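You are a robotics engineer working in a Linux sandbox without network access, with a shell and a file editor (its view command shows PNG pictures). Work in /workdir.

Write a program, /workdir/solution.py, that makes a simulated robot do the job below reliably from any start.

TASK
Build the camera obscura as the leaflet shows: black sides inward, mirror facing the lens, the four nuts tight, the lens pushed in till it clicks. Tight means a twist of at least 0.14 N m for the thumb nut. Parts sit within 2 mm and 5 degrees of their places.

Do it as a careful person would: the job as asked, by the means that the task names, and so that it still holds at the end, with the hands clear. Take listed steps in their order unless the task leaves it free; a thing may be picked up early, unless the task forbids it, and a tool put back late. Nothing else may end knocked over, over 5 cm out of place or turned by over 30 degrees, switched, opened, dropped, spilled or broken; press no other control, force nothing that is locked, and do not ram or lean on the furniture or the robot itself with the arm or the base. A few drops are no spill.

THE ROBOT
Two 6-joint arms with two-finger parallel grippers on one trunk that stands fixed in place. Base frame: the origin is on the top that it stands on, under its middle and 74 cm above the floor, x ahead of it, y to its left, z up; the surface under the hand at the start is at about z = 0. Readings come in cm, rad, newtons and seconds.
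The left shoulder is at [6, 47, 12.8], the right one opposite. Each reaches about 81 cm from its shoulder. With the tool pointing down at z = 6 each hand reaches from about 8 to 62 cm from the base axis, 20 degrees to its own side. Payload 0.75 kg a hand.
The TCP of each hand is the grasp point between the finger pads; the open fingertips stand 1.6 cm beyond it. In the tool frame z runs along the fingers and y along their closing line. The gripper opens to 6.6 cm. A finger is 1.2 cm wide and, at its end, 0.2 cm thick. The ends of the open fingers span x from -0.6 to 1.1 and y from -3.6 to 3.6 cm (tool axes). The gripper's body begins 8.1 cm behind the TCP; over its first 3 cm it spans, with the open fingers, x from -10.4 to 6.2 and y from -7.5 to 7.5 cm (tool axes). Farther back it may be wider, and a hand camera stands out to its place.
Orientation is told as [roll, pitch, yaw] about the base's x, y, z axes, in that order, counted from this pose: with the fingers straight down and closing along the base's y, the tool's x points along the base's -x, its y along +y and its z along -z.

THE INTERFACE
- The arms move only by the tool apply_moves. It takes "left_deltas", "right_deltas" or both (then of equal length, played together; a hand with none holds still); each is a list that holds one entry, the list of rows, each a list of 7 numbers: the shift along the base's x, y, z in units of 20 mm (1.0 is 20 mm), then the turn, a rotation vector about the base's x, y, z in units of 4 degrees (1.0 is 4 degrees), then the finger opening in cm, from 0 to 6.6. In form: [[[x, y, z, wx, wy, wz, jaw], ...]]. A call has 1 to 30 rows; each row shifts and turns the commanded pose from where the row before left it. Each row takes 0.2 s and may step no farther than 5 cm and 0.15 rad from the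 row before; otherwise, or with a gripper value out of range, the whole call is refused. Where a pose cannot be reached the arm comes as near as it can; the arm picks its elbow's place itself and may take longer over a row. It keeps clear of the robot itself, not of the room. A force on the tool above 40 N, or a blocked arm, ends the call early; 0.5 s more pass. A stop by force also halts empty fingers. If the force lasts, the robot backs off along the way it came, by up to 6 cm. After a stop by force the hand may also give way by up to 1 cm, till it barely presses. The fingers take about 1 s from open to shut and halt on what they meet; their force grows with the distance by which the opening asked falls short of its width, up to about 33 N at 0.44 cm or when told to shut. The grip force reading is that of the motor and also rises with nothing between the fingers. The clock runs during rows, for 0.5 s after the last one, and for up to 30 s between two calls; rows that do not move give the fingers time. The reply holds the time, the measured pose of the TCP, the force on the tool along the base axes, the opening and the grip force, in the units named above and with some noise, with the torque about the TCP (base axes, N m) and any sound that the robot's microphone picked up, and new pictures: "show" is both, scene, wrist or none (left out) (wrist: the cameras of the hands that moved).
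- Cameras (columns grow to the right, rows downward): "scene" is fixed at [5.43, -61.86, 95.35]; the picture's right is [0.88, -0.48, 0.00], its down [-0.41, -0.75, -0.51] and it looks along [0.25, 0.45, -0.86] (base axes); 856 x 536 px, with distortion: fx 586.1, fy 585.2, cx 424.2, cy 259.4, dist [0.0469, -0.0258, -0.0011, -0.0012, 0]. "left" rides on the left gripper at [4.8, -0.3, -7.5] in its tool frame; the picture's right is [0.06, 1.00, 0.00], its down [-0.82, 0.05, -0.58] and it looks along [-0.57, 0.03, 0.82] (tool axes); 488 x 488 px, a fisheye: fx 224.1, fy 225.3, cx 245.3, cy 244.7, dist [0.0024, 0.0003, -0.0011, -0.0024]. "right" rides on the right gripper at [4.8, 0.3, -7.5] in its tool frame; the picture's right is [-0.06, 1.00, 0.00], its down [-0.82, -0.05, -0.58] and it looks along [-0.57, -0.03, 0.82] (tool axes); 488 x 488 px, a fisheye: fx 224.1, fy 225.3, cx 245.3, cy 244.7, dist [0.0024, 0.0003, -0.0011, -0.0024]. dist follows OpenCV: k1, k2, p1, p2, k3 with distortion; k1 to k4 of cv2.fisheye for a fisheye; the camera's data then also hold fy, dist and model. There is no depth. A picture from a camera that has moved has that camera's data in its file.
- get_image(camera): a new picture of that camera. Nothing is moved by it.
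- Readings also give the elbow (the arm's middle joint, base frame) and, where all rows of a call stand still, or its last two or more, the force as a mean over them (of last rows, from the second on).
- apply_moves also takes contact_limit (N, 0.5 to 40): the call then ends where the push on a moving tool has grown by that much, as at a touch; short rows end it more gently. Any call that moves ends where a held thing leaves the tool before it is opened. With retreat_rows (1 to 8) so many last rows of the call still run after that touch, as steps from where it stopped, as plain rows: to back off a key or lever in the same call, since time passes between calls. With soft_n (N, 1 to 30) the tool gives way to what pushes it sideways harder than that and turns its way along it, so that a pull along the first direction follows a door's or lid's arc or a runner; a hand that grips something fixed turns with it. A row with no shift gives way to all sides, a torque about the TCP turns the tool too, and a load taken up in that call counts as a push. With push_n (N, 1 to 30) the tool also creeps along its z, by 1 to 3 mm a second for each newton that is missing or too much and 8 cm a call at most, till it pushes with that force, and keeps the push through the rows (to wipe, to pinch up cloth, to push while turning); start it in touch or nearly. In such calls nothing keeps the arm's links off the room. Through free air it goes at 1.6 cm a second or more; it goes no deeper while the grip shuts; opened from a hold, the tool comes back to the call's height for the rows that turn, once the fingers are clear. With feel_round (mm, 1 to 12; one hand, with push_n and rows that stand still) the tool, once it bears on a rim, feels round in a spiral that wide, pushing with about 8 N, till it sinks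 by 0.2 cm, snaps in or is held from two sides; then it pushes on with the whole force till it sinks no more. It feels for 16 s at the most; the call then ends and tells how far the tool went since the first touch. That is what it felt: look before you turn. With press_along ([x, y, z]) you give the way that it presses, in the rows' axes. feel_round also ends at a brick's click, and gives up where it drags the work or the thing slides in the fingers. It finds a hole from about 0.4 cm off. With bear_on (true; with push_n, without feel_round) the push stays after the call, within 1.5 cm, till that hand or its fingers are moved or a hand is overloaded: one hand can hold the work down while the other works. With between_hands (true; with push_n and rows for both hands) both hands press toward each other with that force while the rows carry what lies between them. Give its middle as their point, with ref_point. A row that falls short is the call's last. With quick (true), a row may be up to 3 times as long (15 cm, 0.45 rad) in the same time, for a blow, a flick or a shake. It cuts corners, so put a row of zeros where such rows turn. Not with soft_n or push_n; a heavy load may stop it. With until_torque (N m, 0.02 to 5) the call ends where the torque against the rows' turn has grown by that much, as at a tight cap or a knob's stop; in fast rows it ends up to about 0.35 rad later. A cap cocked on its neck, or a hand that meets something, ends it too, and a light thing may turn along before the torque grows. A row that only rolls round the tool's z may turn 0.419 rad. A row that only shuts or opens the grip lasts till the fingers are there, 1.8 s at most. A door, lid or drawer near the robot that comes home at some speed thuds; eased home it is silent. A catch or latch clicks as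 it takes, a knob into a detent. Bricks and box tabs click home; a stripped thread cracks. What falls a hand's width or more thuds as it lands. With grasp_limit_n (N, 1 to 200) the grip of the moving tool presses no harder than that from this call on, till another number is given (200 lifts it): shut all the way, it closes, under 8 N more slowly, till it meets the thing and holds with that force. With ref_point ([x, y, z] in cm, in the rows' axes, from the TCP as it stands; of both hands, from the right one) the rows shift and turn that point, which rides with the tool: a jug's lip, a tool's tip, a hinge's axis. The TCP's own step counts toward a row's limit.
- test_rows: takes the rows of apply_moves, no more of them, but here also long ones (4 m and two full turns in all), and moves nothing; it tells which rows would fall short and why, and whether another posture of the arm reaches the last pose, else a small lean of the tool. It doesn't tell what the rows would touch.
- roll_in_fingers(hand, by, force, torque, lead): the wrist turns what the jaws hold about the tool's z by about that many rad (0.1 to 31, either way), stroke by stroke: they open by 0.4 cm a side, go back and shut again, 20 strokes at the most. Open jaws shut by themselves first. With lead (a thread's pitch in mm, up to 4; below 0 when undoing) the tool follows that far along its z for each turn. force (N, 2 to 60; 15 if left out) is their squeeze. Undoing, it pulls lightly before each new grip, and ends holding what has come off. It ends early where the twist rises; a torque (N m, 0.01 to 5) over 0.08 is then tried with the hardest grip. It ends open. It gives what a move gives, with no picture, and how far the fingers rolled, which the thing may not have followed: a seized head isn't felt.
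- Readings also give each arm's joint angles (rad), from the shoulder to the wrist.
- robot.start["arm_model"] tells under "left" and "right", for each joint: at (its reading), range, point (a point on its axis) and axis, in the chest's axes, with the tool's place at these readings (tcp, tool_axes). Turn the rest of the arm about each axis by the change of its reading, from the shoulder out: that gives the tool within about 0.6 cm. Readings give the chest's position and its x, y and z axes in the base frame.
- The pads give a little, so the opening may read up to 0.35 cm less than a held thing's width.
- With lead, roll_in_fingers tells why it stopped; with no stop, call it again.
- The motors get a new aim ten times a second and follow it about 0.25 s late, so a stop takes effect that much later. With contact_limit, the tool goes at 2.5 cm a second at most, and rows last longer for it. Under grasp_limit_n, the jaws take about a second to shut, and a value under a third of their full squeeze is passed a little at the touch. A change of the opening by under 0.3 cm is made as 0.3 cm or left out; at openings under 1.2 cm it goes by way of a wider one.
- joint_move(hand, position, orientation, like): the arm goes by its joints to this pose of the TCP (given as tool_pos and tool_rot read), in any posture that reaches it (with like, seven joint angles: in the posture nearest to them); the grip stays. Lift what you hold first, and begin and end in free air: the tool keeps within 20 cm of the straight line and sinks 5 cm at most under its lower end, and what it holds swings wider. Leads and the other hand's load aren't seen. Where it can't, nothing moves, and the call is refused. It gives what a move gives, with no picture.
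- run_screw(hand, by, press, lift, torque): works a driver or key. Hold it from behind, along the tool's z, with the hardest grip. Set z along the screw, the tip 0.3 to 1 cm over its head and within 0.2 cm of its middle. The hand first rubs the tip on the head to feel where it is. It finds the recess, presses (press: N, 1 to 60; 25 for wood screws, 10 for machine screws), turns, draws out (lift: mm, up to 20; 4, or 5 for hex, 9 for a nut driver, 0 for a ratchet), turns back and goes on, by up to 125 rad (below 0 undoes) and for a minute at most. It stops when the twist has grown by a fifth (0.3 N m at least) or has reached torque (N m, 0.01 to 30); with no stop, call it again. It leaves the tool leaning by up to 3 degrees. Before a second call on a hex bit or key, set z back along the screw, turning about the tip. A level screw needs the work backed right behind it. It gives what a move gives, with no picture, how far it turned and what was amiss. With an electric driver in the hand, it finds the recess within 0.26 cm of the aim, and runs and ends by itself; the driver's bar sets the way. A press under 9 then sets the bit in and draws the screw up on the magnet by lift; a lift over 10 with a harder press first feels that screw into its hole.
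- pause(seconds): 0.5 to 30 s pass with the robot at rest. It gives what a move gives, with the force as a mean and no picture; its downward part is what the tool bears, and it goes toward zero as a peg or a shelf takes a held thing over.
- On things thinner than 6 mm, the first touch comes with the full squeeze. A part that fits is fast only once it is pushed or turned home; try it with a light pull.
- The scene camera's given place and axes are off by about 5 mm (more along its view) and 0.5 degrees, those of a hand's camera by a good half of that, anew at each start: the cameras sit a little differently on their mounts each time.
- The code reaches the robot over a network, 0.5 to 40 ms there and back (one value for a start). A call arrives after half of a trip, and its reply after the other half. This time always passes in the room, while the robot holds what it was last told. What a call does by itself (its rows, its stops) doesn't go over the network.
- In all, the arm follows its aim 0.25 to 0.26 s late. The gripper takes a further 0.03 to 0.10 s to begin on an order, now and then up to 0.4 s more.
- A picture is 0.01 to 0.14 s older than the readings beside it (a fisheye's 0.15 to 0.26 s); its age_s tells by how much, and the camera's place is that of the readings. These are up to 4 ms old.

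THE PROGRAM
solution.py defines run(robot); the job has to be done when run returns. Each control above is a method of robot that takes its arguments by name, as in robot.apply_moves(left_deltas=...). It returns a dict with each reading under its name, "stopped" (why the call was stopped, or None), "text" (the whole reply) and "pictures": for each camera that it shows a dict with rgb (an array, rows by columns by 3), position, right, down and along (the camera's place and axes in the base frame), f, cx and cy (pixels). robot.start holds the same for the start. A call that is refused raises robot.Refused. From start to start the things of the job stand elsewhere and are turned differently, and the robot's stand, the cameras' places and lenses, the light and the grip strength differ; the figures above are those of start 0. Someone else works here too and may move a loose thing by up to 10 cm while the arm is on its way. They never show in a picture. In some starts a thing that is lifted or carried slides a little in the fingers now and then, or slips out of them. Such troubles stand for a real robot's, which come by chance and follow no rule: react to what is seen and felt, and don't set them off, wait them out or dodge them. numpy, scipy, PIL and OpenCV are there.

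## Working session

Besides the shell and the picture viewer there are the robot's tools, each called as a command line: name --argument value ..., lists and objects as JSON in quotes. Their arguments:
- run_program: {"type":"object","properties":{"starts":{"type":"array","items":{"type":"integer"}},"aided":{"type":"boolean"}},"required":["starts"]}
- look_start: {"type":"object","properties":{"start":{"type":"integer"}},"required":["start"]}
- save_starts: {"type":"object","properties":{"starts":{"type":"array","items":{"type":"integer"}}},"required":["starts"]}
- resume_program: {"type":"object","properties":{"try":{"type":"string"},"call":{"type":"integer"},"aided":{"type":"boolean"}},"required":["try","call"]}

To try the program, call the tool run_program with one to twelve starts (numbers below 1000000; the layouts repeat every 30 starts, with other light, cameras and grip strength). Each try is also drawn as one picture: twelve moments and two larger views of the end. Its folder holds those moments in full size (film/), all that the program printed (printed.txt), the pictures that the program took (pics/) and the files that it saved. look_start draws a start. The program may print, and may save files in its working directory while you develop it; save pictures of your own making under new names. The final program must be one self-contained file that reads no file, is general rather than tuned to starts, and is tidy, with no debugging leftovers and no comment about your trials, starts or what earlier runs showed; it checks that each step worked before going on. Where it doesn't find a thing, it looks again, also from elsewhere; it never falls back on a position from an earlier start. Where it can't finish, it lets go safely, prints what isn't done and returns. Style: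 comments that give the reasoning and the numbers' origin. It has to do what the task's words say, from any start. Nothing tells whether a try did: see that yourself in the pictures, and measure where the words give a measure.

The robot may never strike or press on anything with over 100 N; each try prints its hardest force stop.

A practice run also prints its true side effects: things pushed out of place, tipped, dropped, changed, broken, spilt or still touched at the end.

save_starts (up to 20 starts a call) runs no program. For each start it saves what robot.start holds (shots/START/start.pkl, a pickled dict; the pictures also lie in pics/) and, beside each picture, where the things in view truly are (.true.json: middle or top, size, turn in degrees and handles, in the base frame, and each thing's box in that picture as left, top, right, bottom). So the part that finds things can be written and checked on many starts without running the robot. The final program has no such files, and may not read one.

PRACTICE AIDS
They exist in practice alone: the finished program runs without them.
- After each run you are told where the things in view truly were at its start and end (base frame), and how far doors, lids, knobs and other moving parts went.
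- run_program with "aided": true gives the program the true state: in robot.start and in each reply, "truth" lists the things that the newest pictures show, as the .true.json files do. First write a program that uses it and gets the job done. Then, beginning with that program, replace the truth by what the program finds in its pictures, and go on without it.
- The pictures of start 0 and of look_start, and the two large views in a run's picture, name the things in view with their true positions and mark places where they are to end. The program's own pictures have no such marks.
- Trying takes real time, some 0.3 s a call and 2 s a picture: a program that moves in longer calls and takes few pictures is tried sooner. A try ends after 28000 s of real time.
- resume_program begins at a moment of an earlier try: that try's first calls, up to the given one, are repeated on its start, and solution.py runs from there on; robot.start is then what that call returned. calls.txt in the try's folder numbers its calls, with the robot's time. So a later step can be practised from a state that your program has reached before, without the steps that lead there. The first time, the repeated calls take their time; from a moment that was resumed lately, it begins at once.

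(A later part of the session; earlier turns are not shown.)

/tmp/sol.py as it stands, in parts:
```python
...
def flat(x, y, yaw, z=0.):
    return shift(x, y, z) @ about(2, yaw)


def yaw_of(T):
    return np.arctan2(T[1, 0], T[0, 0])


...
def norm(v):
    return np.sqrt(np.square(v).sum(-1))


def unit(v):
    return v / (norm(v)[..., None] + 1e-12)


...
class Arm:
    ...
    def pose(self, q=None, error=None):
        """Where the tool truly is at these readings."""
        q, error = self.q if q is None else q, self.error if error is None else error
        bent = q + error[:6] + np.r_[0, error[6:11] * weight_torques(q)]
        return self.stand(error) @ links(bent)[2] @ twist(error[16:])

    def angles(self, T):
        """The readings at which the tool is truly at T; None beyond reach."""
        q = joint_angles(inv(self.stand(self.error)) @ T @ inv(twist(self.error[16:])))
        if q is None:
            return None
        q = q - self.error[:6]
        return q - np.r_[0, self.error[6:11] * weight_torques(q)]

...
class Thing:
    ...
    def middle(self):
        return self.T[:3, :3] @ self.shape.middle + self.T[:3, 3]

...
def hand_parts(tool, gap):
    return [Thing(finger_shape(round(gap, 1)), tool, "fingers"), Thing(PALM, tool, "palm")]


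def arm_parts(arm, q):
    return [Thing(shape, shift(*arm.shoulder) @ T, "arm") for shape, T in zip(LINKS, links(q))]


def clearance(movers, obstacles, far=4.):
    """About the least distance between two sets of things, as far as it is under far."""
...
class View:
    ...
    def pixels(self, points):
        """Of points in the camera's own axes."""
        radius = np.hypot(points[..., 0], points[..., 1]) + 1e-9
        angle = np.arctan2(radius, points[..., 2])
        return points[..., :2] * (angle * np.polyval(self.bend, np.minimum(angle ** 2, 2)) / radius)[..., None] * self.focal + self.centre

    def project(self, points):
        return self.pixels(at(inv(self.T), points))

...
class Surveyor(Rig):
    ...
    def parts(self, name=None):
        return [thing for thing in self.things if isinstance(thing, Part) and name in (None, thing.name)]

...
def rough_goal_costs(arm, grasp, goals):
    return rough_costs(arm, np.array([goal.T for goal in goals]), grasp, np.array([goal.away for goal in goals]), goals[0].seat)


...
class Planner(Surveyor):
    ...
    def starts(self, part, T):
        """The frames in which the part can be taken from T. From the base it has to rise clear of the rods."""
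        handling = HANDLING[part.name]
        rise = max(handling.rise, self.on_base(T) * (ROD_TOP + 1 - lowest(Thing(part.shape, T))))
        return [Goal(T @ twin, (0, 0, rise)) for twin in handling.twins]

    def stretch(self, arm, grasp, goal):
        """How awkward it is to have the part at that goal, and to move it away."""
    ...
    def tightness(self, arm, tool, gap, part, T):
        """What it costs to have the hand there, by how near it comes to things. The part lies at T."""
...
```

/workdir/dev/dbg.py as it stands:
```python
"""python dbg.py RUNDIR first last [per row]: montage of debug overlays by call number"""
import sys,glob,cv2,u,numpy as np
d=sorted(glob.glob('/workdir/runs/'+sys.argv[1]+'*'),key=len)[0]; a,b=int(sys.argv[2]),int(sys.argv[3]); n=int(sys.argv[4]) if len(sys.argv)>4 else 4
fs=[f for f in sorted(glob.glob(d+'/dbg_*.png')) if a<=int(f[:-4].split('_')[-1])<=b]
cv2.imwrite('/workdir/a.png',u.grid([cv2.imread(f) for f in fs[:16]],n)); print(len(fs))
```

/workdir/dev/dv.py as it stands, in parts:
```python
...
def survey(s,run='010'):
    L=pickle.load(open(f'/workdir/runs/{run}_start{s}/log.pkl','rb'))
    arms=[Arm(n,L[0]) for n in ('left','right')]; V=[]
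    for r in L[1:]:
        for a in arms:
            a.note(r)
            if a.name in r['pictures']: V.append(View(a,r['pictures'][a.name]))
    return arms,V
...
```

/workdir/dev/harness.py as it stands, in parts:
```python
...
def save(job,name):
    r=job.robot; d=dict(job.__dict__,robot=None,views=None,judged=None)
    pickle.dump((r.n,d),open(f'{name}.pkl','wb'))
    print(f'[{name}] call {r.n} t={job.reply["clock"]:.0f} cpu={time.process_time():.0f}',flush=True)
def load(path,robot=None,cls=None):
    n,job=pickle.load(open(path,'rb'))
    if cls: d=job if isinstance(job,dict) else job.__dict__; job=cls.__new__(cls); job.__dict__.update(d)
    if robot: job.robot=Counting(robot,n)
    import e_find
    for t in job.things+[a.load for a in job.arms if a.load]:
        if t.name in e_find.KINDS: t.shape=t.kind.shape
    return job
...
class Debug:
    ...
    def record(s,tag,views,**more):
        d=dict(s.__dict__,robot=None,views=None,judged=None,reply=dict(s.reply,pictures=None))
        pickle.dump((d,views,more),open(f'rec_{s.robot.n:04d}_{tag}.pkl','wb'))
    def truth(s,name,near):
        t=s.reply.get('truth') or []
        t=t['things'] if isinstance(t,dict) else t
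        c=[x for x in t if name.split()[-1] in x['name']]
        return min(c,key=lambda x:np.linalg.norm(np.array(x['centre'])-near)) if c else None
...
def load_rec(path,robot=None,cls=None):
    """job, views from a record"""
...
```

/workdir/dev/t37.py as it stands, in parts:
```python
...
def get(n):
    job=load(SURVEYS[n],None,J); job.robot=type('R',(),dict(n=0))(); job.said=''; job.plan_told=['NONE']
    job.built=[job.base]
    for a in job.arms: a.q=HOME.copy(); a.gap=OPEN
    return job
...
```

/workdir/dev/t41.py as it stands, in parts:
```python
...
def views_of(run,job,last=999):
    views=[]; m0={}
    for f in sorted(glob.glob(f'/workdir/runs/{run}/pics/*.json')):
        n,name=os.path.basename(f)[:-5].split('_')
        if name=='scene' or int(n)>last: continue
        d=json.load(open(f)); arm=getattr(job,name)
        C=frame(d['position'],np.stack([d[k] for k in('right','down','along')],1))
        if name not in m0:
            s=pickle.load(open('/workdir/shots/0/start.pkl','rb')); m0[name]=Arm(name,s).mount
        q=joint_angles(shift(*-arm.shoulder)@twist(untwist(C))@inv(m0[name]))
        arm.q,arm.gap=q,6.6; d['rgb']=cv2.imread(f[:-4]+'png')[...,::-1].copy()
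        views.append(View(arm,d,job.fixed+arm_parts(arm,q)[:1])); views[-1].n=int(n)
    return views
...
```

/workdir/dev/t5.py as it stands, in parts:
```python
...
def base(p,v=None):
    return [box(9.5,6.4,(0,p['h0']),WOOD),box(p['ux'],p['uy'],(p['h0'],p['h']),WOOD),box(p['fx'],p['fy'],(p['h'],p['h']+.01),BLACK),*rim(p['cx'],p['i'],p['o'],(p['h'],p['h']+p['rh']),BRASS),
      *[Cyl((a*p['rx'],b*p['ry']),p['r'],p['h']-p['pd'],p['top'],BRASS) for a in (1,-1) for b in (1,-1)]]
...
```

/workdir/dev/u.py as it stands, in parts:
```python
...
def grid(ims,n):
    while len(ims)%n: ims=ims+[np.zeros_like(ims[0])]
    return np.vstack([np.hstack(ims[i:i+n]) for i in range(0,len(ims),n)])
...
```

```bash
cd /workdir; head -8 runs/062_start35/log.txt | cut -c1-420; tail -32 runs/062_start35/log.txt | cut -c1-170 | grep -v "bare\|^  File\|^    [a-z~^]"; echo; sed -n 400,420p runs/062_start58/log.txt | cut -c1-170; sed -n 630,668p runs/062_start58/log.txt | cut -c1-170 | grep -v bare
```

```text
seek 0 32 missing ['post'] []
seek 0 32 missing [] []
[survey] call 23 t=97 cpu=71
site (26 5 -107) far 15 rough 16 exact inf clear top  mi:r0/0/53 po:l0/0/67 po:l0/15/61 po:l1/15/70 po:l* po:l* po:r0/0/54 si:l0/0/70 si:l0/15/65 en:l2/15/53 le:l0/0/73 to:r1/30/56 nu:l1/0/87 nu:l1/0/70 nu:l1/0/54 nu:r* nu:r1/0/58 sc:r2/15/61
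site (30 14 -87) far 0 rough 17 exact inf mi:r* mi:l1/15/94 po:l0/0/66 po:l0/0/97 po:l1/15/64
site (19 7 -87) far 33 rough 20 exact inf clear top  clear post mi:r0/0/53 po:l0/0/88 po:l0/0/94 po:l1/15/62 po:l* po:r* po:r0/0/59 si:l0/0/77 si:l0/0/71 en:l1/0/52 le:l0/0/88 to:r1/30/61 nu:l1/0/97 nu:l1/0/91 nu:l1/0/59 nu:r* nu:r1/0/54 sc:r2/15/60
site (33 14 -137) far 10 rough 20 exact inf mi:r* mi:l1/15/85 po:l0/0/84 po:l0/0/59 po:l1/15/63 po:l* po:l* po:l0/0/56 si:l0/0/85 si:l0/0/60 en:l0/0/70 le:l0/0/69 to:l1/15/61 nu:l1/0/63 nu:r* nu:l1/0/60 nu:l* nu:l1/0/85 nu:r* nu:l1/0/87 sc:r* sc:l1/0/76
site (28 15 -37) far 11 rough 21 exact inf mi:r* mi:l1/15/100 po:l0/0/67 po:l0/0/94 po:l1/15/61
   780 build 0.70 mm [ 2.5 -0.8 -1. ] deg [ 0.   0.  -4.6]
   780 load 0.00 mm [-0.  0.  0.] deg [-0.  0.  0.]
   782 build 0.70 mm [ 0.  -0.1 -0.2] deg [0.  0.  0.2]
   782 load 0.00 mm [-0.  0.  0.] deg [ 0. -0.  0.]
   783    hover h 0.77 [-0.7  0.  -0.   0.3 -0.   0. ]  Fz 2.7 gap 5.68
   784   gate 0.5 feel h 0.05 off mm [-0.4 -0.2 -0. ] deg [-0.1  0.4  0.2] Fz 4.5 gap 5.68
   785 build 0.68 mm [-0.4  0.3  0.5] deg [ 0.  0. -0.]
   785 load 0.15 mm [-0.1 -0.3 -0.7] deg [-1.5  0.3 -0. ]
scre l 1 True  0.05 seen -0.03 h -0.04 #786
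   788 build 0.69 mm [-0.  -0.  -0.1] deg [ 0.   0.  -0.1]
   788 screen 0.87 0.87 mm [ 0.3 -0.1  0.2] deg [-0.   0.  -0.1]
 ?0.87 [0 0 0] [0 0 0] 0.0 t0
[step7] call 790 t=1550 cpu=252
Traceback (most recent call last):
f_rig.Stuck: there is no way to bring the hood to its seat

[fail] call 790 t=1550 cpu=252
STOPPED there is no way to bring the hood to its seat 2 1550.2

  take nut left cost 0.8 lean 0 
   549 nut 0.58 mm [0.2 1.3 0.4] deg [-0.   0.  -0.6]
   bare 0.06 of 85
   551 nut 0.56 mm [0.1 0.2 0.7] deg [-0.   0.   0.1]
   bare 0.03 of 132
   556 nut 0.44 mm [0.3 0.3 0.5] deg [-0.   0.   0.1]
   556 nut 0.44 0.44 mm [0.2 0.1 0.6] deg [-0.   0.  -0.3]
   bare 0.00 of 213
   556 at grasp off mm [0.3 0.1 0.2] deg [ 0.3  0.  -0. ] Fz -1.4 gap 3.8
   557 shut off mm [0.5 0.2 0.3] deg [ 0.3  0.  -0. ] Fz 0.8 gap 1.96
   stop: stopped in row 1 (left hand): the held thing left the tool; the commanded pose is now the measured one []
TROUBLE the nut is lost #560
LOST nut [16.  5.  4.] #560
seek 0 3 missing [] []
  take nut left cost 2.1 lean 0 
   564 nut 0.62 mm [0.5 0.2 0.4] deg [ 0.   0.  -0.5]
   bare 0.02 of 89
   566 nut 0.56 mm [-0.1 -0.1  0.7] deg [ 0.   0.  -0.7]
   bare 0.03 of 131
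   570 nut 0.62 mm [ 0.8 -0.5  1.7] deg [0.  0.  0.3]
   bare 0.00 of 217
   889 screen 0.81 0.81 mm [0.  0.  0.2] deg [ 0.  -0.  -0.9]
 ?0.81 [0 0 0] [ 0  0 -1] 0.0 t0
[step7] call 891 t=1707 cpu=175
  take hood right cost 3.6 lean 45 
   893 hood 0.01 mm [-3.5  1.  -0. ] deg [ 0.  -0.   4.7]
   893 hood 0.01 0.03 mm [-0.6  0.9  0. ] deg [ 0. -0.  2.]
TROUBLE the hood is lost #893
LOST hood [ 37. -25.   3.] #895
seek 0 3 missing [] []
  take hood right cost 3.7 lean 45 
   899 hood 0.86 mm [-0.2 -2.3  0.2] deg [ 0.  0. -0.]
   901 hood 0.86 mm [0.2 0.5 0.4] deg [0.  0.  0.1]
   905 hood 0.49 mm [-0.6  1.2 -0. ] deg [-0.   0.  -0.7]
   905 at grasp off mm [ 0.4  1.  -0.5] deg [0.5 0.2 0.4] Fz -0.3 gap 2.21
   906 shut off mm [ 0.6  1.  -0.5] deg [0.5 0.1 0.4] Fz 0.9 gap 0.18
   911 build 0.60 mm [-0.1 -1.3 -0.3] deg [-0.   0.  -0.2]
   911 load 0.62 mm [-4.5 -3.9  1.5] deg [0. 0. 0.]
   915 build 0.62 mm [-0.1  0.2  0.3] deg [-0.   0.  -0.2]
   915 load 0.08 mm [0.6 0.5 0. ] deg [ 0. -0. -0.]
   916    hover h 1.60 [-1.5  0.4  0.  -0.2  0.1 -0.1]  Fz 2.5 gap 0.18
   917    hover h 1.59 [-1.   1.5  0.   0.1  0.3  0.2]  Fz -3.1 gap 0.18
   918    hover h 1.68 [-1.  -0.7  0.  -0.2 -0.  -0.5]  Fz -1.5 gap 0.18
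   919    hover h 2.06 [ 1.1 -0.9  0.   0.2 -0.2  0.3]  Fz -3.8 gap 0.18
   920   gate 1.4 feel h 0.78 off mm [-0.7  1.2  0. ] deg [ 0.8  0.6 -0.2] Fz 2.4 gap 0.18
   921   gate 0.5 feel h 0.33 off mm [-0.4  0.9  0. ] deg [ 0.7  1.1 -0.4] Fz 1.4 gap 0.18
   922   gate 0.5 feel h -0.00 off mm [-2.6 -1.   0. ] deg [ 0.4  1.4 -0.8] Fz 2.4 gap 0.18
   923 build 0.55 mm [ 2.  -0.7 -0.1] deg [-0. -0.  1.]
   923 load 0.15 mm [-0.8 -0.7  0.2] deg [-1.   1.2 -0. ]
hood r 45 True  0.78 0.33 -0.00 seen 0.01 h 0.00 #924
   926 build 0.55 mm [ 0.4 -0.1 -0.1] deg [-0.  -0.  -0.1]
   926 hood 0.69 0.60 mm [-0.   0.6  0.9] deg [ 1.4 -1.1 -0.3]
 ?0.69 [0 0 1] [-2  0  0] 0.0 t2
[step8] call 928 t=1789 cpu=184
  take lens right cost 3.1 lean 45 
   930 lens 0.77 mm [-0.1 -1.3  0.2] deg [ 0.   0.  -0.1]
```

```bash
cd /workdir/dev; cat > t54.py <<'E'
from harness import *
from j_job import *
import dv
class J(Job,Debug): pass
job=load('/workdir/runs/062_start35/survey.pkl',None,J)
print([(p.name,p.middle.round(),p.marks) for p in job.parts('hood')],[(t.name,t.middle.round()) for t in dv.truth(5) if 'hood' in t.name], job.things[1].T[:3,3])
for f in sorted(glob.glob('/workdir/runs/062_start58/rec_09[2-9]*.pkl')):
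    job,views=load_rec(f[14:],None,J); t=job.truth('hood',job.base.middle); b=job.truth('base',job.base.middle)
    if t: print(f[-20:],at(inv(flat(*b['centre'][:2],b['yaw']*DEG)),t['centre']),t['yaw']-b['yaw'],t['tilt'])
E
python t54.py; ls ../runs/062_start58/ | grep -v "dbg\|rec_"; ls ../runs/062_start58/film; python dbg.py 062_start58 923 950 4
```

```text
[('hood', array([ 68., -25.,   3.]), (np.float64(0.7736360272864857), np.float64(0.896686917780492)))] [('viewing hood', array([ 68., -25.,   3.]))] [55.5  8.   0. ]
8/rec_0923_build.pkl [ 1.91  0.03 12.9 ] -1.0 0
8/rec_0926_build.pkl [ 1.98  0.1  13.  ] -1.0 2
/rec_0926_seated.pkl [ 1.98  0.1  13.  ] -1.0 2
8/rec_0941_build.pkl [ 2.02  0.6  13.2 ] -1.0 5
8/rec_0944_build.pkl [ 2.02  0.6  13.2 ] -1.0 5
8/rec_0948_build.pkl [ 2.02  0.6  13.2 ] -1.0 5
8/rec_0967_build.pkl [ 2.02  0.6  13.2 ] -1.0 5
/rec_0967_seated.pkl [ 2.02  0.6  13.2 ] -1.0 5
calls.txt
film
film.png
log.txt
pics
printed.txt
solution.py
step0.pkl
step1.pkl
step2.pkl
step3.pkl
step4.pkl
step5.pkl
step6.pkl
step7.pkl
step8.pkl
step9.pkl
survey.pkl
00_0s.png
01_39s.png
02_145s.png
03_210s.png
04_309s.png
05_435s.png
06_676s.png
07_936s.png
08_1155s.png
09_1349s.png
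10_1666s.png
11_1888s.png
23
```

View /workdir/a.png

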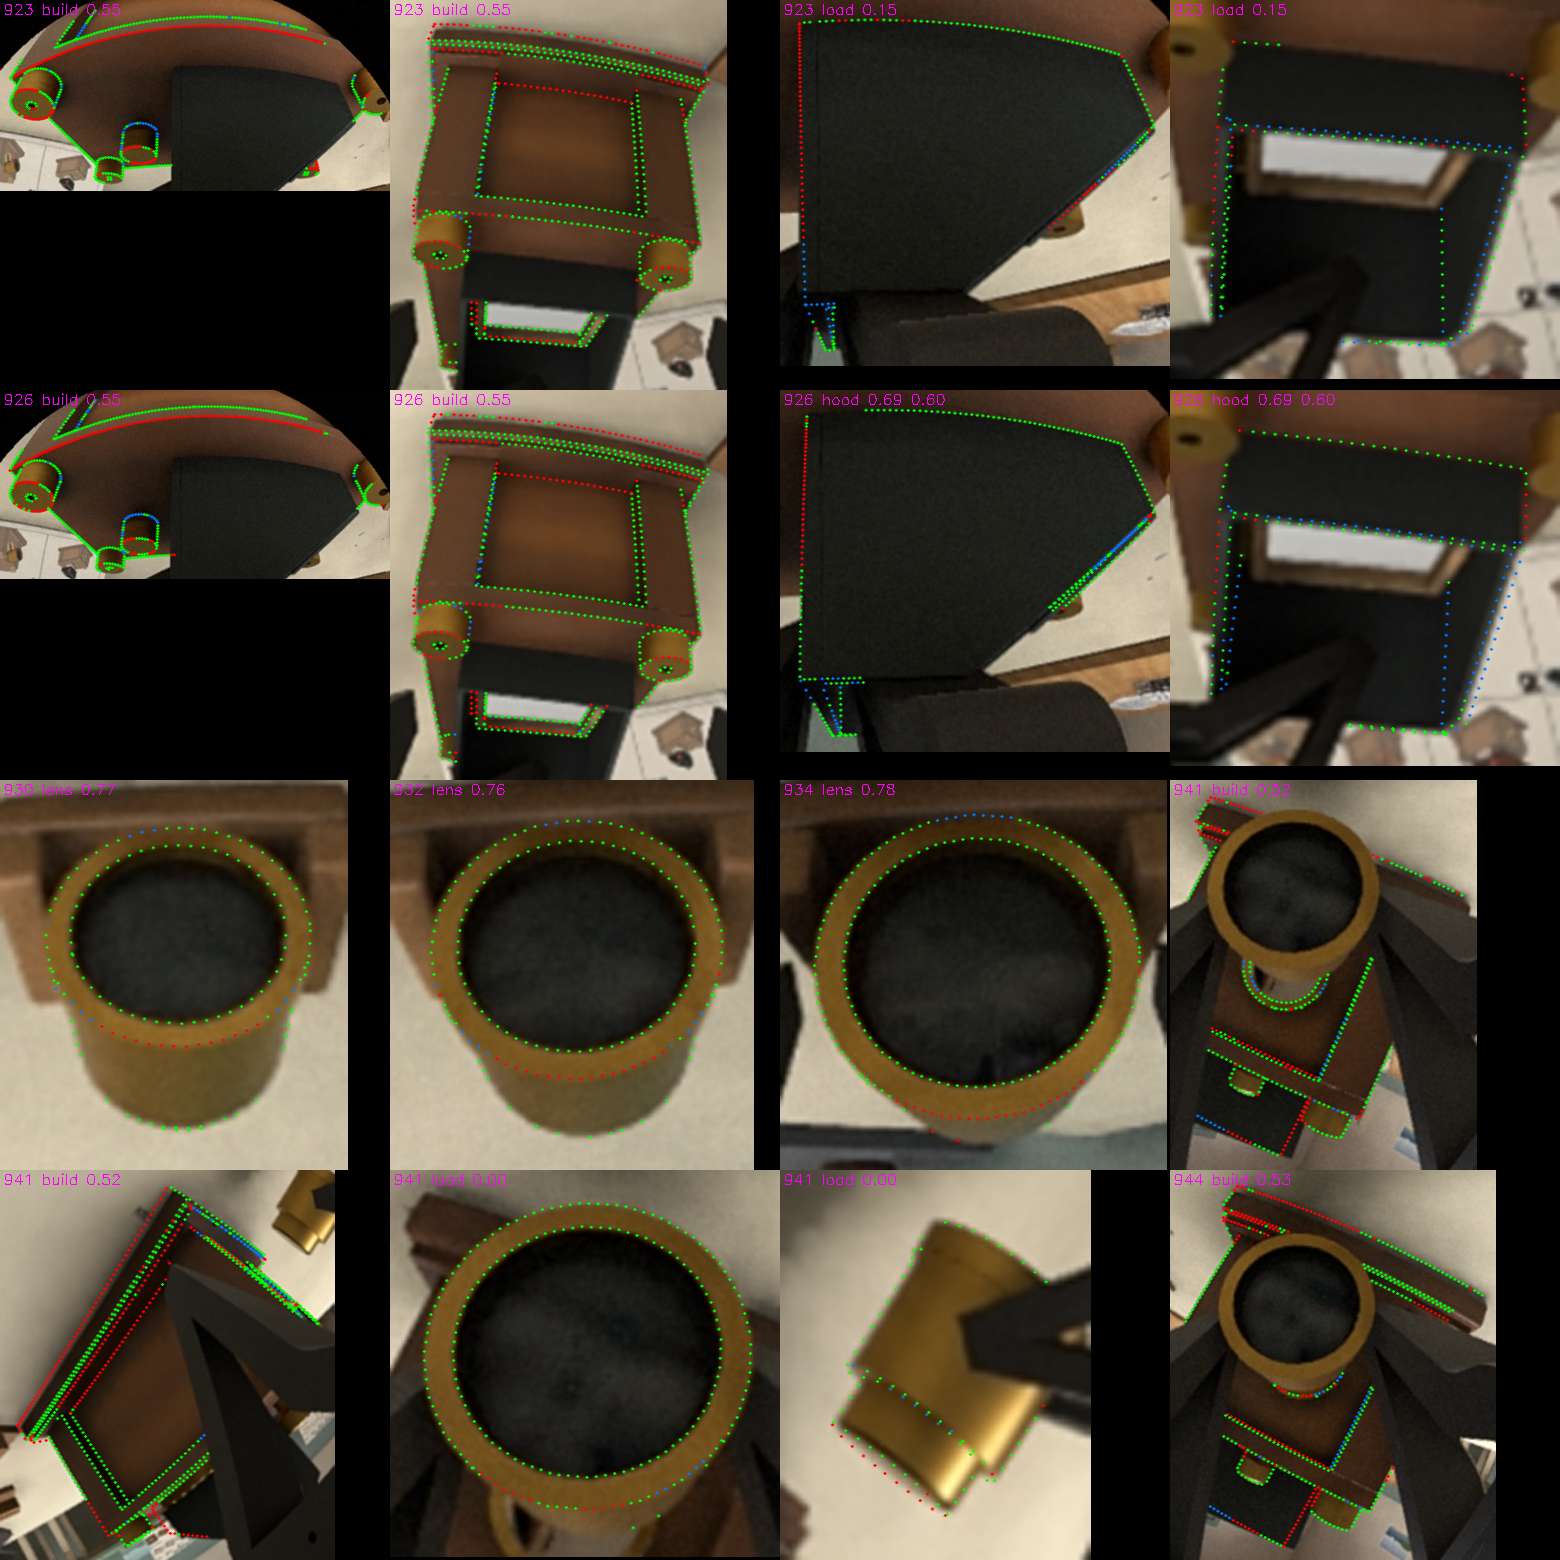

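```bash
cd /workdir/dev; cat t37.py | head -30; cat > t55.py <<'E'
from harness import *
from j_job import *
import t37
class J(Job,Debug): pass
for job in (load('/workdir/runs/062_start35/survey.pkl',None,J),t37.get(5)):
    part=job.parts('hood')[0]; print(part.T[:3,3],yaw_of(part.T)/DEG, job.things[1].T[:3,3],yaw_of(job.things[1].T)/DEG)
    arm=job.right; st=job.starts(part,part.T)[0]
    for g,c in HANDLING['hood'].grasps+HANDLING['hood'].makeshifts:
        r=rough_goal_costs(arm,g,[st])[0]
        if r<np.inf:
            q=arm.angles(st.T@g); s=job.stretch(arm,g,st)
            print(g[:3,3],'lean %.0f rough %.1f'%(np.arccos(-g[2,2])/DEG,r),s,q,job.tightness(arm,st.T@g,2.2,part,st.T) if q is not None else None)
E
python t55.py
```

```text
from harness import *
from j_job import *
from multiprocessing import Pool
class J(Job,Debug):
    def say(s,*a): s.said+=' '.join(map(str,a))+' '
    def tried(s,text,best):
        s.said+='\n   '+text+(' '+' '.join(s.told[-1:]) if not best else '')
        if best: s.plan_told=s.told
SURVEYS={}
for f in sorted(glob.glob('/workdir/runs/0[5-9]*/survey.pkl')): SURVEYS[int(f.split('start')[1].split('/')[0])%30]=f
def get(n):
    job=load(SURVEYS[n],None,J); job.robot=type('R',(),dict(n=0))(); job.said=''; job.plan_told=['NONE']
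    job.built=[job.base]
    for a in job.arms: a.q=HOME.copy(); a.gap=OPEN
    return job
def one(n):
    job=get(n); t0=time.time()
    job.choose_site()
    return '%d (%.0f %.0f %.0f) %.0fs %s\n     %s'%(n,*job.base.T[:2,3],yaw_of(job.base.T)/DEG,time.time()-t0,job.said,' '.join(job.plan_told))
if __name__=='__main__':
    with Pool(2) as p:
        for s in p.imap(one,[int(a) for a in sys.argv[1:]] or sorted(SURVEYS)): print(s,flush=True)
[ 67.96 -25.34   0.04] -65.43780938415296 [55.5  8.   0. ] -4.0
[-3.46 -0.5   4.95] lean 30 rough 0.5 0.5064967643772599 [ 0.38  0.82  0.98  0.06  0.84 -0.04] inf
[-3.46 -0.71  4.84] lean 45 rough 0.7 0.6678624479702637 [ 0.37  0.7   1.33  0.13  0.35 -0.11] inf
[-3.46 -0.87  4.61] lean 60 rough 1.2 inf [ 0.37  0.67  1.54  2.79  0.13 -2.76] inf
[-3.46 -0.5   4.69] lean 30 rough 0.4 inf [0.37 0.81 1.01 0.07 0.81 3.1 ] inf
[-3.46 -0.71  4.46] lean 45 rough 0.7 inf [0.37 0.7  1.34 0.15 0.33 3.01] inf
[-3.46 -0.87  4.15] lean 60 rough 1.2 inf [0.37 0.68 1.55 2.83 0.15 0.33] inf
[ 67.96 -25.34   0.04] -65.43780938415296 [55.5  8.   0. ] -4.0
[-3.46 -0.5   4.95] lean 30 rough 0.5 0.5064967643772599 [ 0.38  0.82  0.98  0.06  0.84 -0.04] inf
[-3.46 -0.71  4.84] lean 45 rough 0.7 0.6678624479702637 [ 0.37  0.7   1.33  0.13  0.35 -0.11] inf
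[-3.46 -0.87  4.61] lean 60 rough 1.2 inf [ 0.37  0.67  1.54  2.79  0.13 -2.76] inf
[-3.46 -0.5   4.69] lean 30 rough 0.4 inf [0.37 0.81 1.01 0.07 0.81 3.1 ] inf
[-3.46 -0.71  4.46] lean 45 rough 0.7 inf [0.37 0.7  1.34 0.15 0.33 3.01] inf
[-3.46 -0.87  4.15] lean 60 rough 1.2 inf [0.37 0.68 1.55 2.83 0.15 0.33] inf
```

```bash
cd /workdir/dev; ls ../runs/0[5-9]*start5/survey.pkl; cat > t55.py <<'E'
from harness import *
from j_job import *
class J(Job,Debug): pass
for f in ['/workdir/runs/062_start35/survey.pkl']+glob.glob('/workdir/runs/0[5-9]*start5/survey.pkl'):
    job=load(f,None,J); job.built=[job.base]
    part=job.parts('hood')[0]; print(part.T[:3,3],yaw_of(part.T)/DEG, job.things[1].T[:3,3],yaw_of(job.things[1].T)/DEG)
    arm=job.right; st=job.starts(part,part.T)[0]
    for g,c in HANDLING['hood'].grasps:
        if job.stretch(arm,g,st)<np.inf:
            tool=st.T@g; q=arm.angles(tool); fi,palm=hand_parts(tool,2.2); up,fore=arm_parts(arm,q)
            print(g[:3,3],job.tightness(arm,tool,2.2,part,st.T),[(m.name,t.name,t.middle.round(),round(clearance([m],[t],2),2)) for m in (fi,palm,fore) for t in job.things+job.fixed if clearance([m],[t],2)<2])
E
python t55.py; python - <<'E'
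import cv2
im=cv2.imread('/workdir/runs/062_start35/film/00_0s.png'); print(im.shape); cv2.imwrite('/workdir/a.png',im)
E
```

```text
../runs/059_start5/survey.pkl
[ 67.96 -25.34   0.04] -65.43780938415296 [55.5  8.   0. ] -4.0
[-3.46 -0.5   4.95] inf [('fingers', 'hood', array([ 68., -25.,   3.]), np.float64(0.61)), ('palm', 'leaflet', array([62.,  8., 14.]), np.float64(-1.53))]
[-3.46 -0.71  4.84] inf [('fingers', 'hood', array([ 68., -25.,   3.]), np.float64(-0.16)), ('palm', 'leaflet', array([62.,  8., 14.]), np.float64(0.17)), ('palm', 'lens', array([ 54., -21.,   3.]), np.float64(1.26))]
[ 67.97 -25.35   0.03] -65.30862906835678 [56.  7.  0.] 2.0
[-3.46 -0.5   4.95] inf [('fingers', 'hood', array([ 68., -25.,   3.]), np.float64(0.61)), ('palm', 'leaflet', array([63.,  7., 14.]), np.float64(-1.25))]
[-3.46 -0.71  4.84] 1.955208505814245 [('fingers', 'hood', array([ 68., -25.,   3.]), np.float64(-0.16)), ('palm', 'leaflet', array([63.,  7., 14.]), np.float64(0.6)), ('palm', 'lens', array([ 54., -21.,   3.]), np.float64(1.26))]
(400, 640, 3)
```

View /workdir/a.png

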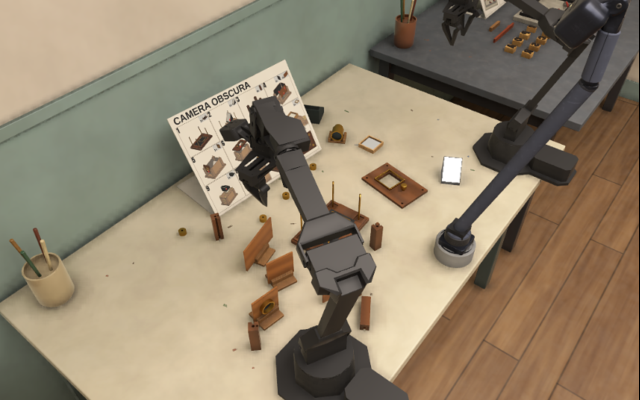

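```bash
cd /workdir; cat runs/062_start30/printed.txt | tail -5; cut -c1-200 runs/062_start30/log.txt | tail -32 | grep -v "^  File\|^    [a-z~^]"; python - <<'E'
import cv2,numpy as np,glob
fs=sorted(glob.glob('/workdir/runs/062_start30/film/*.png')); print(fs)
ims=[cv2.imread(f) for f in fs[-6:]]
cv2.imwrite('/workdir/a.png',np.vstack([np.hstack(ims[k:k+2]) for k in (0,2,4)]))
E
```

```text
 ?0.44 [-1 -1  4] [1 1 0] 0.5 t12
 ?0.43 [-1  0  4] [0 1 0] 0.3 t7
TROUBLE the mirror block is lost #87
LOST mirror block [23. -3.  5.] #89
STOPPED not found: mirror block 17 398.6
    85 mirror 0.26 mm [-0.5  0.2 -0.9] deg [ 0. -0.  0.]
    85 mirror 0.16 0.26 mm [ 0.3 -3.2 -0.8] deg [-0.   0.  -0.2]
   bare 0.20 of 1507
    85 at grasp off mm [-0.2 -1.4  1.2] deg [-0.2  0.2  0.1] Fz -2.3 gap 6.6
    86 shut off mm [0.5 0.4 1.1] deg [ 0.2 -0.1  0.1] Fz 0.0 gap 0.0
TROUBLE the mirror block is lost #87
LOST mirror block [23. -3.  5.] #89
    91 mirror 0.53 0.50 0.50 mm [-0.5 -0.2 -4.9] deg [-0.6  0.1 -0. ]
seek 0 3 missing ['mirror'] []
seek 1 5 missing ['mirror'] []
seek 2 9 missing ['mirror'] []
seek 3 13 missing ['mirror'] []
seek 4 17 missing ['mirror'] []
Traceback (most recent call last):
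f_rig.Stuck: not found: mirror block

[fail] call 113 t=399 cpu=132
STOPPED not found: mirror block 17 398.6
['/workdir/runs/062_start30/film/00_0s.png', '/workdir/runs/062_start30/film/01_21s.png', '/workdir/runs/062_start30/film/02_32s.png', '/workdir/runs/062_start30/film/03_68s.png', '/workdir/runs/062_start30/film/04_98s.png', '/workdir/runs/062_start30/film/05_150s.png', '/workdir/runs/062_start30/film/06_181s.png', '/workdir/runs/062_start30/film/07_217s.png', '/workdir/runs/062_start30/film/08_263s.png', '/workdir/runs/062_start30/film/09_309s.png', '/workdir/runs/062_start30/film/10_352s.png', '/workdir/runs/062_start30/film/11_407s.png']
```

View /workdir/a.png

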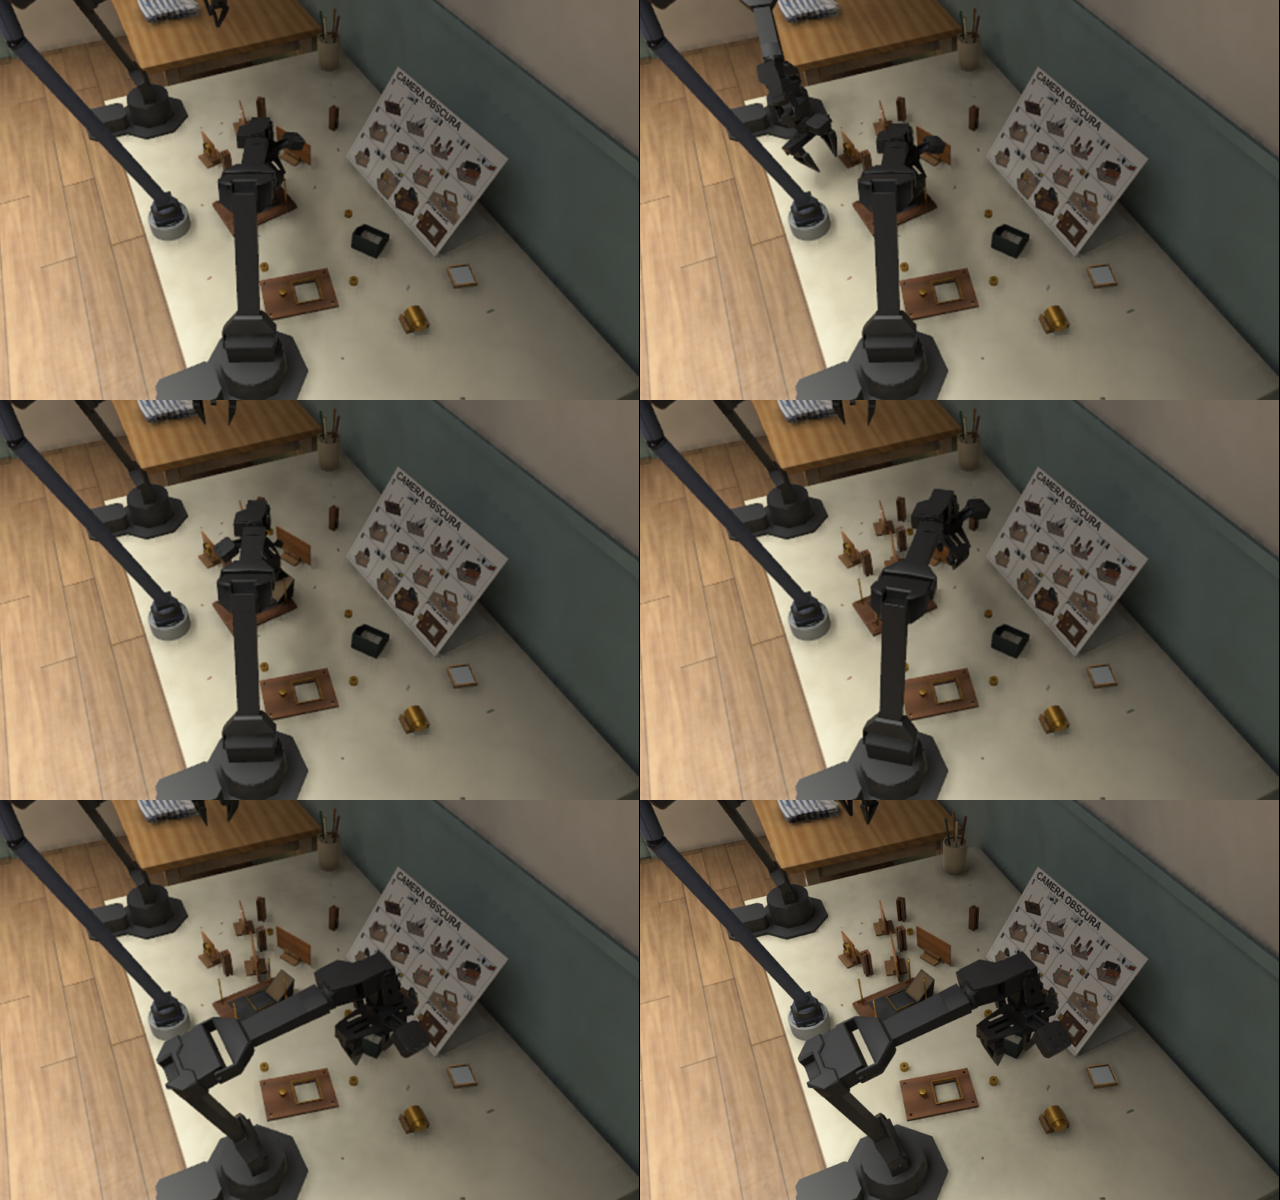

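```bash
cd /workdir/dev; cat > t56.py <<'E'
from harness import *
from j_job import *
import dv,u,json
ims=[]
for s in range(30):
    st=pickle.load(open(f'/workdir/shots/{s}/start.pkl','rb')); p=st['pictures']['scene']
    # top view of the plane z=5
    xs,ys=np.arange(85,30,-.4),np.arange(90,-70,-.4)
    P=np.stack(np.broadcast_arrays(xs[:,None],ys[None],0.),-1)
    c=(P-p['position'])@np.stack([p['right'],p['down'],p['along']],1)
    px=cv2.projectPoints(c.reshape(-1,3),np.zeros(3),np.zeros(3),np.array([[p['f'],0,p['cx']],[0,p['fy'],p['cy']],[0,0,1]]),np.array(p['dist']))[0].reshape(len(xs),len(ys),2).astype(np.float32)
    im=cv2.remap(p['rgb'],px,None,cv2.INTER_LINEAR)
    for x in (50,60,70):
        for y in range(-60,81,20): cv2.circle(im,(int((90-y)/.4),int((85-x)/.4)),1,(255,0,0),-1)
    cv2.putText(im,str(s),(3,14),0,.5,(255,0,255),1); ims.append(im)
u.save('/workdir/a.png',u.grid(ims,4))
pts=[(t.name[:9],*t.middle[:2].round()) for s in range(30) for t in dv.truth(s) if t.name!='stand']
print([ (n,int(x),int(y)) for n,x,y in pts if abs(y)>48 or x>60])
E
python t56.py
```

```text
[('mirror bl', 30, -53), ('mirror bl', 25, -52), ('frosted s', 36, -50), ('viewing h', 67, -46), ('frosted s', 30, -50), ('grooved p', 51, 60), ('grooved p', 44, 51), ('lens boar', 20, 55), ('grooved p', 22, 52), ('viewing h', 68, -25), ('thumb nut', 61, 39), ('grooved p', 43, 64), ('end panel', 41, 52), ('lens boar', 28, 54), ('mirror bl', 21, -50), ('mirror bl', 24, -50), ('mirror bl', 25, -53), ('frosted s', 68, -45), ('mirror bl', 24, -50), ('frosted s', 39, -58), ('grooved p', 47, 50), ('grooved p', 39, 56), ('end panel', 36, 49), ('frosted s', 37, -51), ('mirror bl', 31, -51), ('frosted s', 39, -61), ('thumb nut', 33, 51), ('mirror bl', 32, -54), ('mirror bl', 25, -50), ('grooved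 p', 66, 19), ('viewing h', 23, -60), ('mirror bl', 31, -49), ('frosted s', 58, -50), ('grooved p', 63, 22), ('frosted s', 38, -50)]
```

View /workdir/a.png

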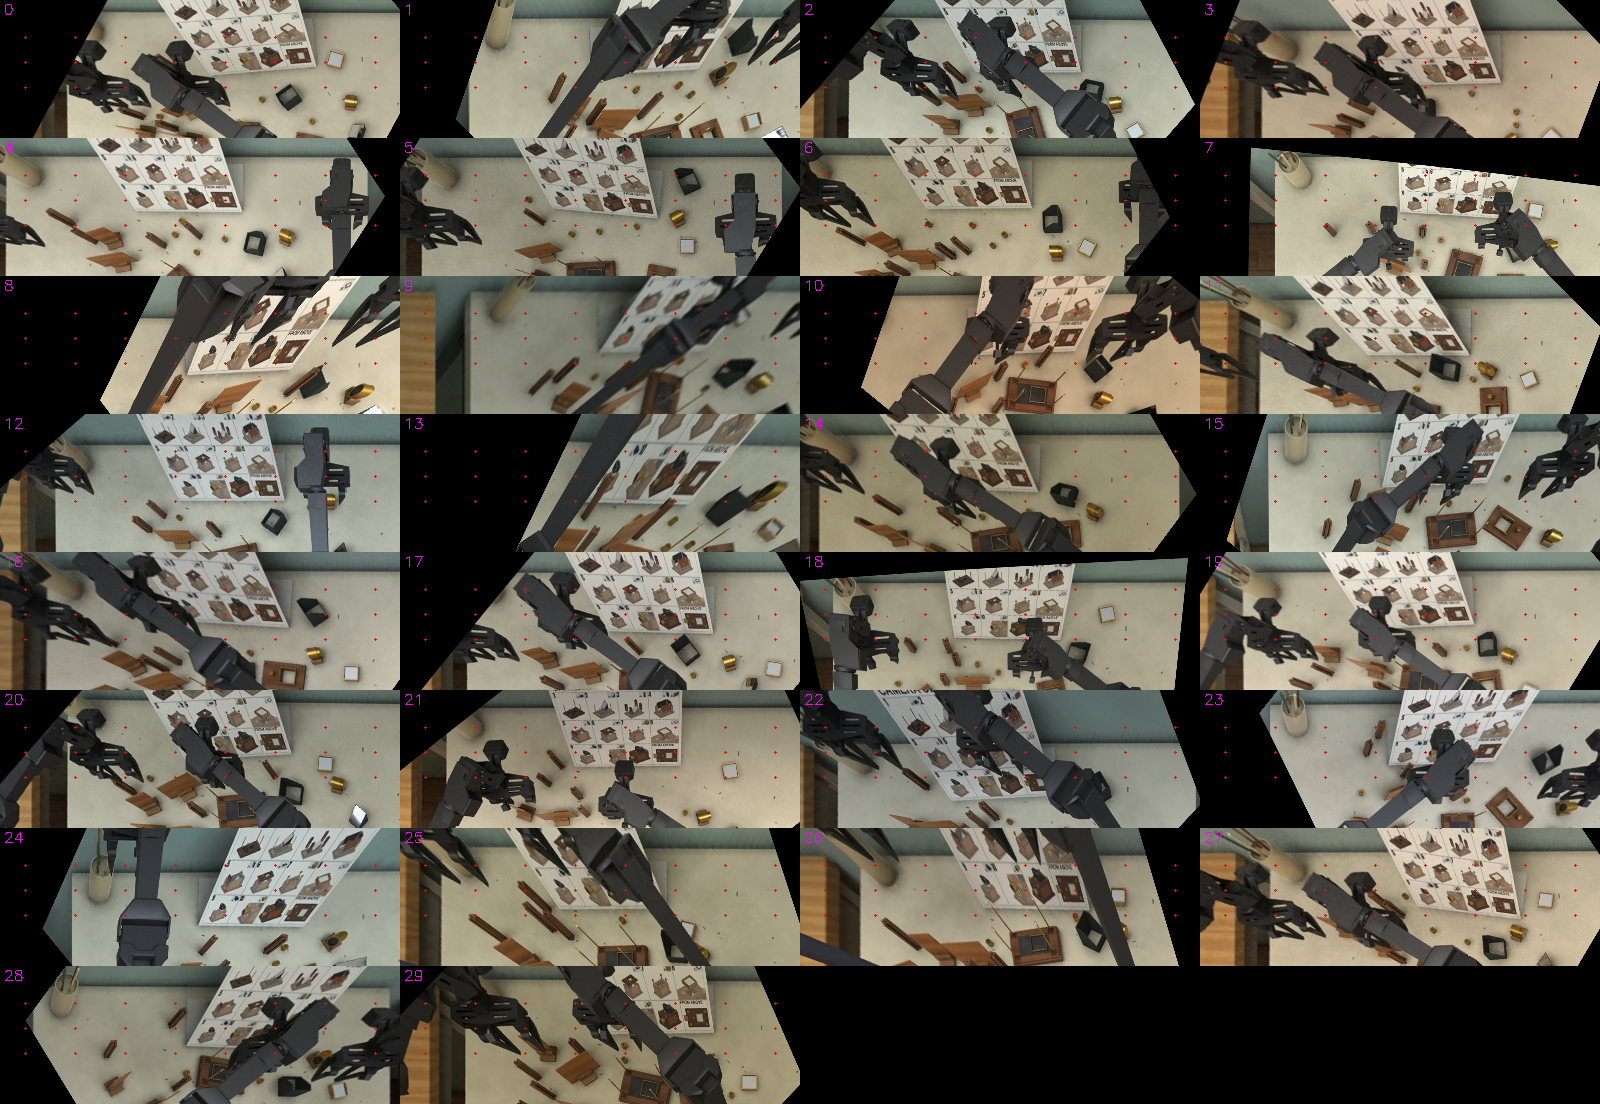

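```bash
cd /workdir/dev; cat > t57.py <<'E'
from harness import *
from j_job import *
import dv,u
class J(Job,Debug): pass
out=[]
for f in sorted(glob.glob('/workdir/runs/062_start[45]*/rec_*_build.pkl'))[::3]:
    job,views=load_rec(f[14:],None,J); a,b=views; tool=a.tool
    p=at(inv(b.T),at(tool,(-2,0,-13))); ang=np.arccos(p[2]/norm(p)); px=b.pixels(p)
    d=unit(at(inv(tool),b.eye)-[-2,0,-13])
    if px[1]<250 and ang<.75: out.append((f,d,norm(p),b,tool))
print(len(out))
ims=[]
pick=[max(out,key=lambda o:abs(o[1][k])*s*np.sign(o[1][k])) for k in (0,1,2) for s in (1,-1)]
for f,d,n,b,tool in pick:
    im=cv2.resize(np.clip(255*(b.rgb/255.)**.55,0,255).astype(np.uint8),None,fx=1.1,fy=1.1)
    for s in PALM.solids:
        for l in s.lines:
            q=(b.project(at(tool,np.linspace(*l,12)))*1.1).astype(np.int32); cv2.polylines(im,[q],False,(0,255,0),1)
    cv2.putText(im,str(d.round(1)),(3,14),0,.5,(255,0,255),1); ims.append(im)
u.save('/workdir/a.png',u.grid(ims,3))
E
python t57.py
```

```text
5
```

View /workdir/a.png

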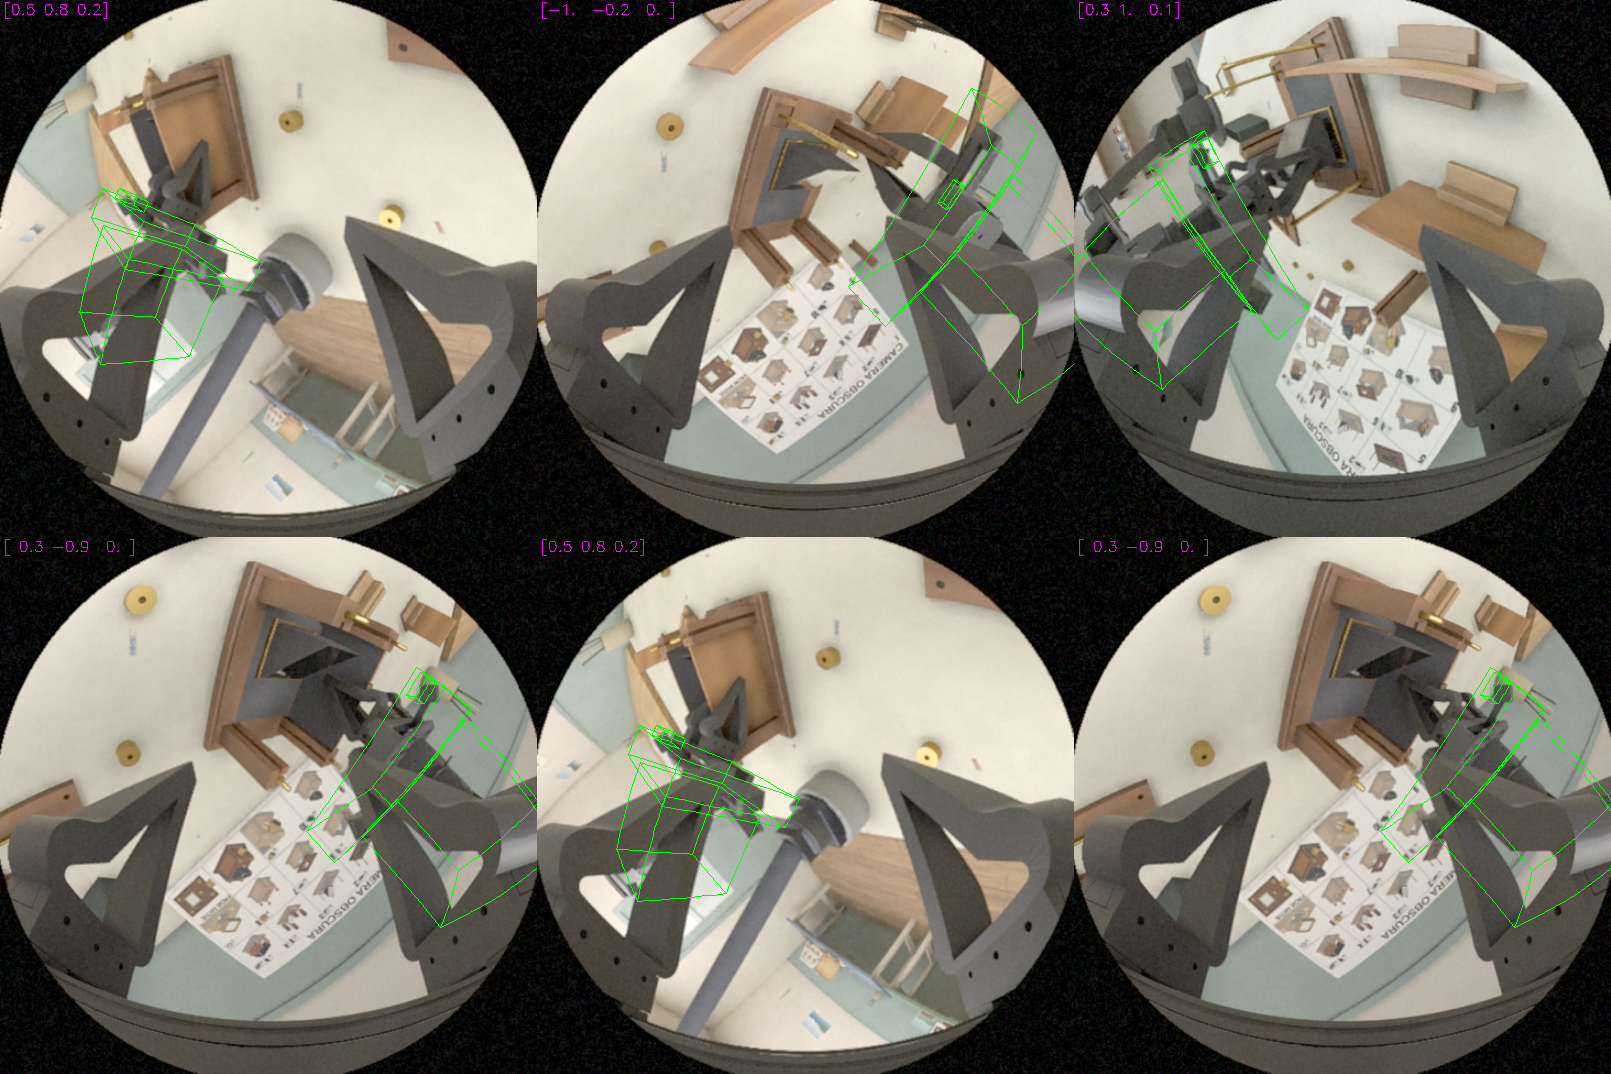

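```bash
cd /workdir/dev; cat > t58.py <<'E'
from harness import *
from j_job import *
import dv,u,json
ims=[]
NEW=eval(sys.argv[1]) if len(sys.argv)>1 else PALM
for s,side in ((7,'left'),(7,'right'),(18,'right'),(18,'left'),(21,'left'),(4,'right'),(0,'right'),(19,'left'),(12,'right')):
    st=pickle.load(open(f'/workdir/shots/{s}/start.pkl','rb')); p=st['pictures']['scene']; arm=Arm(side,st); tool=arm.pose()
    def pr(P):
        c=(P-p['position'])@np.stack([p['right'],p['down'],p['along']],1)
        return cv2.projectPoints(c.reshape(-1,3),np.zeros(3),np.zeros(3),np.array([[p['f'],0,p['cx']],[0,p['fy'],p['cy']],[0,0,1]]),np.array(p['dist']))[0].reshape(-1,2)
    m=pr(at(tool,[(-2,0,-11)]))[0]; r=norm(pr(at(tool,PALM.skin))-m).max()*1.1; z=250/r
    im=cv2.warpAffine(np.clip(255*(p['rgb']/255.)**.6,0,255).astype(np.uint8),np.array([[z,0,250-z*m[0]],[0,z,250-z*m[1]]]),(500,500),flags=cv2.INTER_CUBIC)
    for so in NEW.solids:
        for l in so.lines: cv2.polylines(im,[((pr(at(tool,l))-m)*z+250).astype(np.int32)],False,(0,255,0),1)
    for sg in (1,-1): cv2.circle(im,tuple(((pr(at(tool,[(0,sg*3.3,TIP)]))-m)*z+250)[0].astype(int)),3,(255,0,0),-1)
    cv2.putText(im,'%d %s %s'%(s,side,unit(at(inv(tool),p['position'])).round(1)),(3,14),0,.5,(255,0,255),1); ims.append(im)
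u.save('/workdir/a.png',u.grid(ims,3))
E
python t58.py
```

```text
(no output)
```

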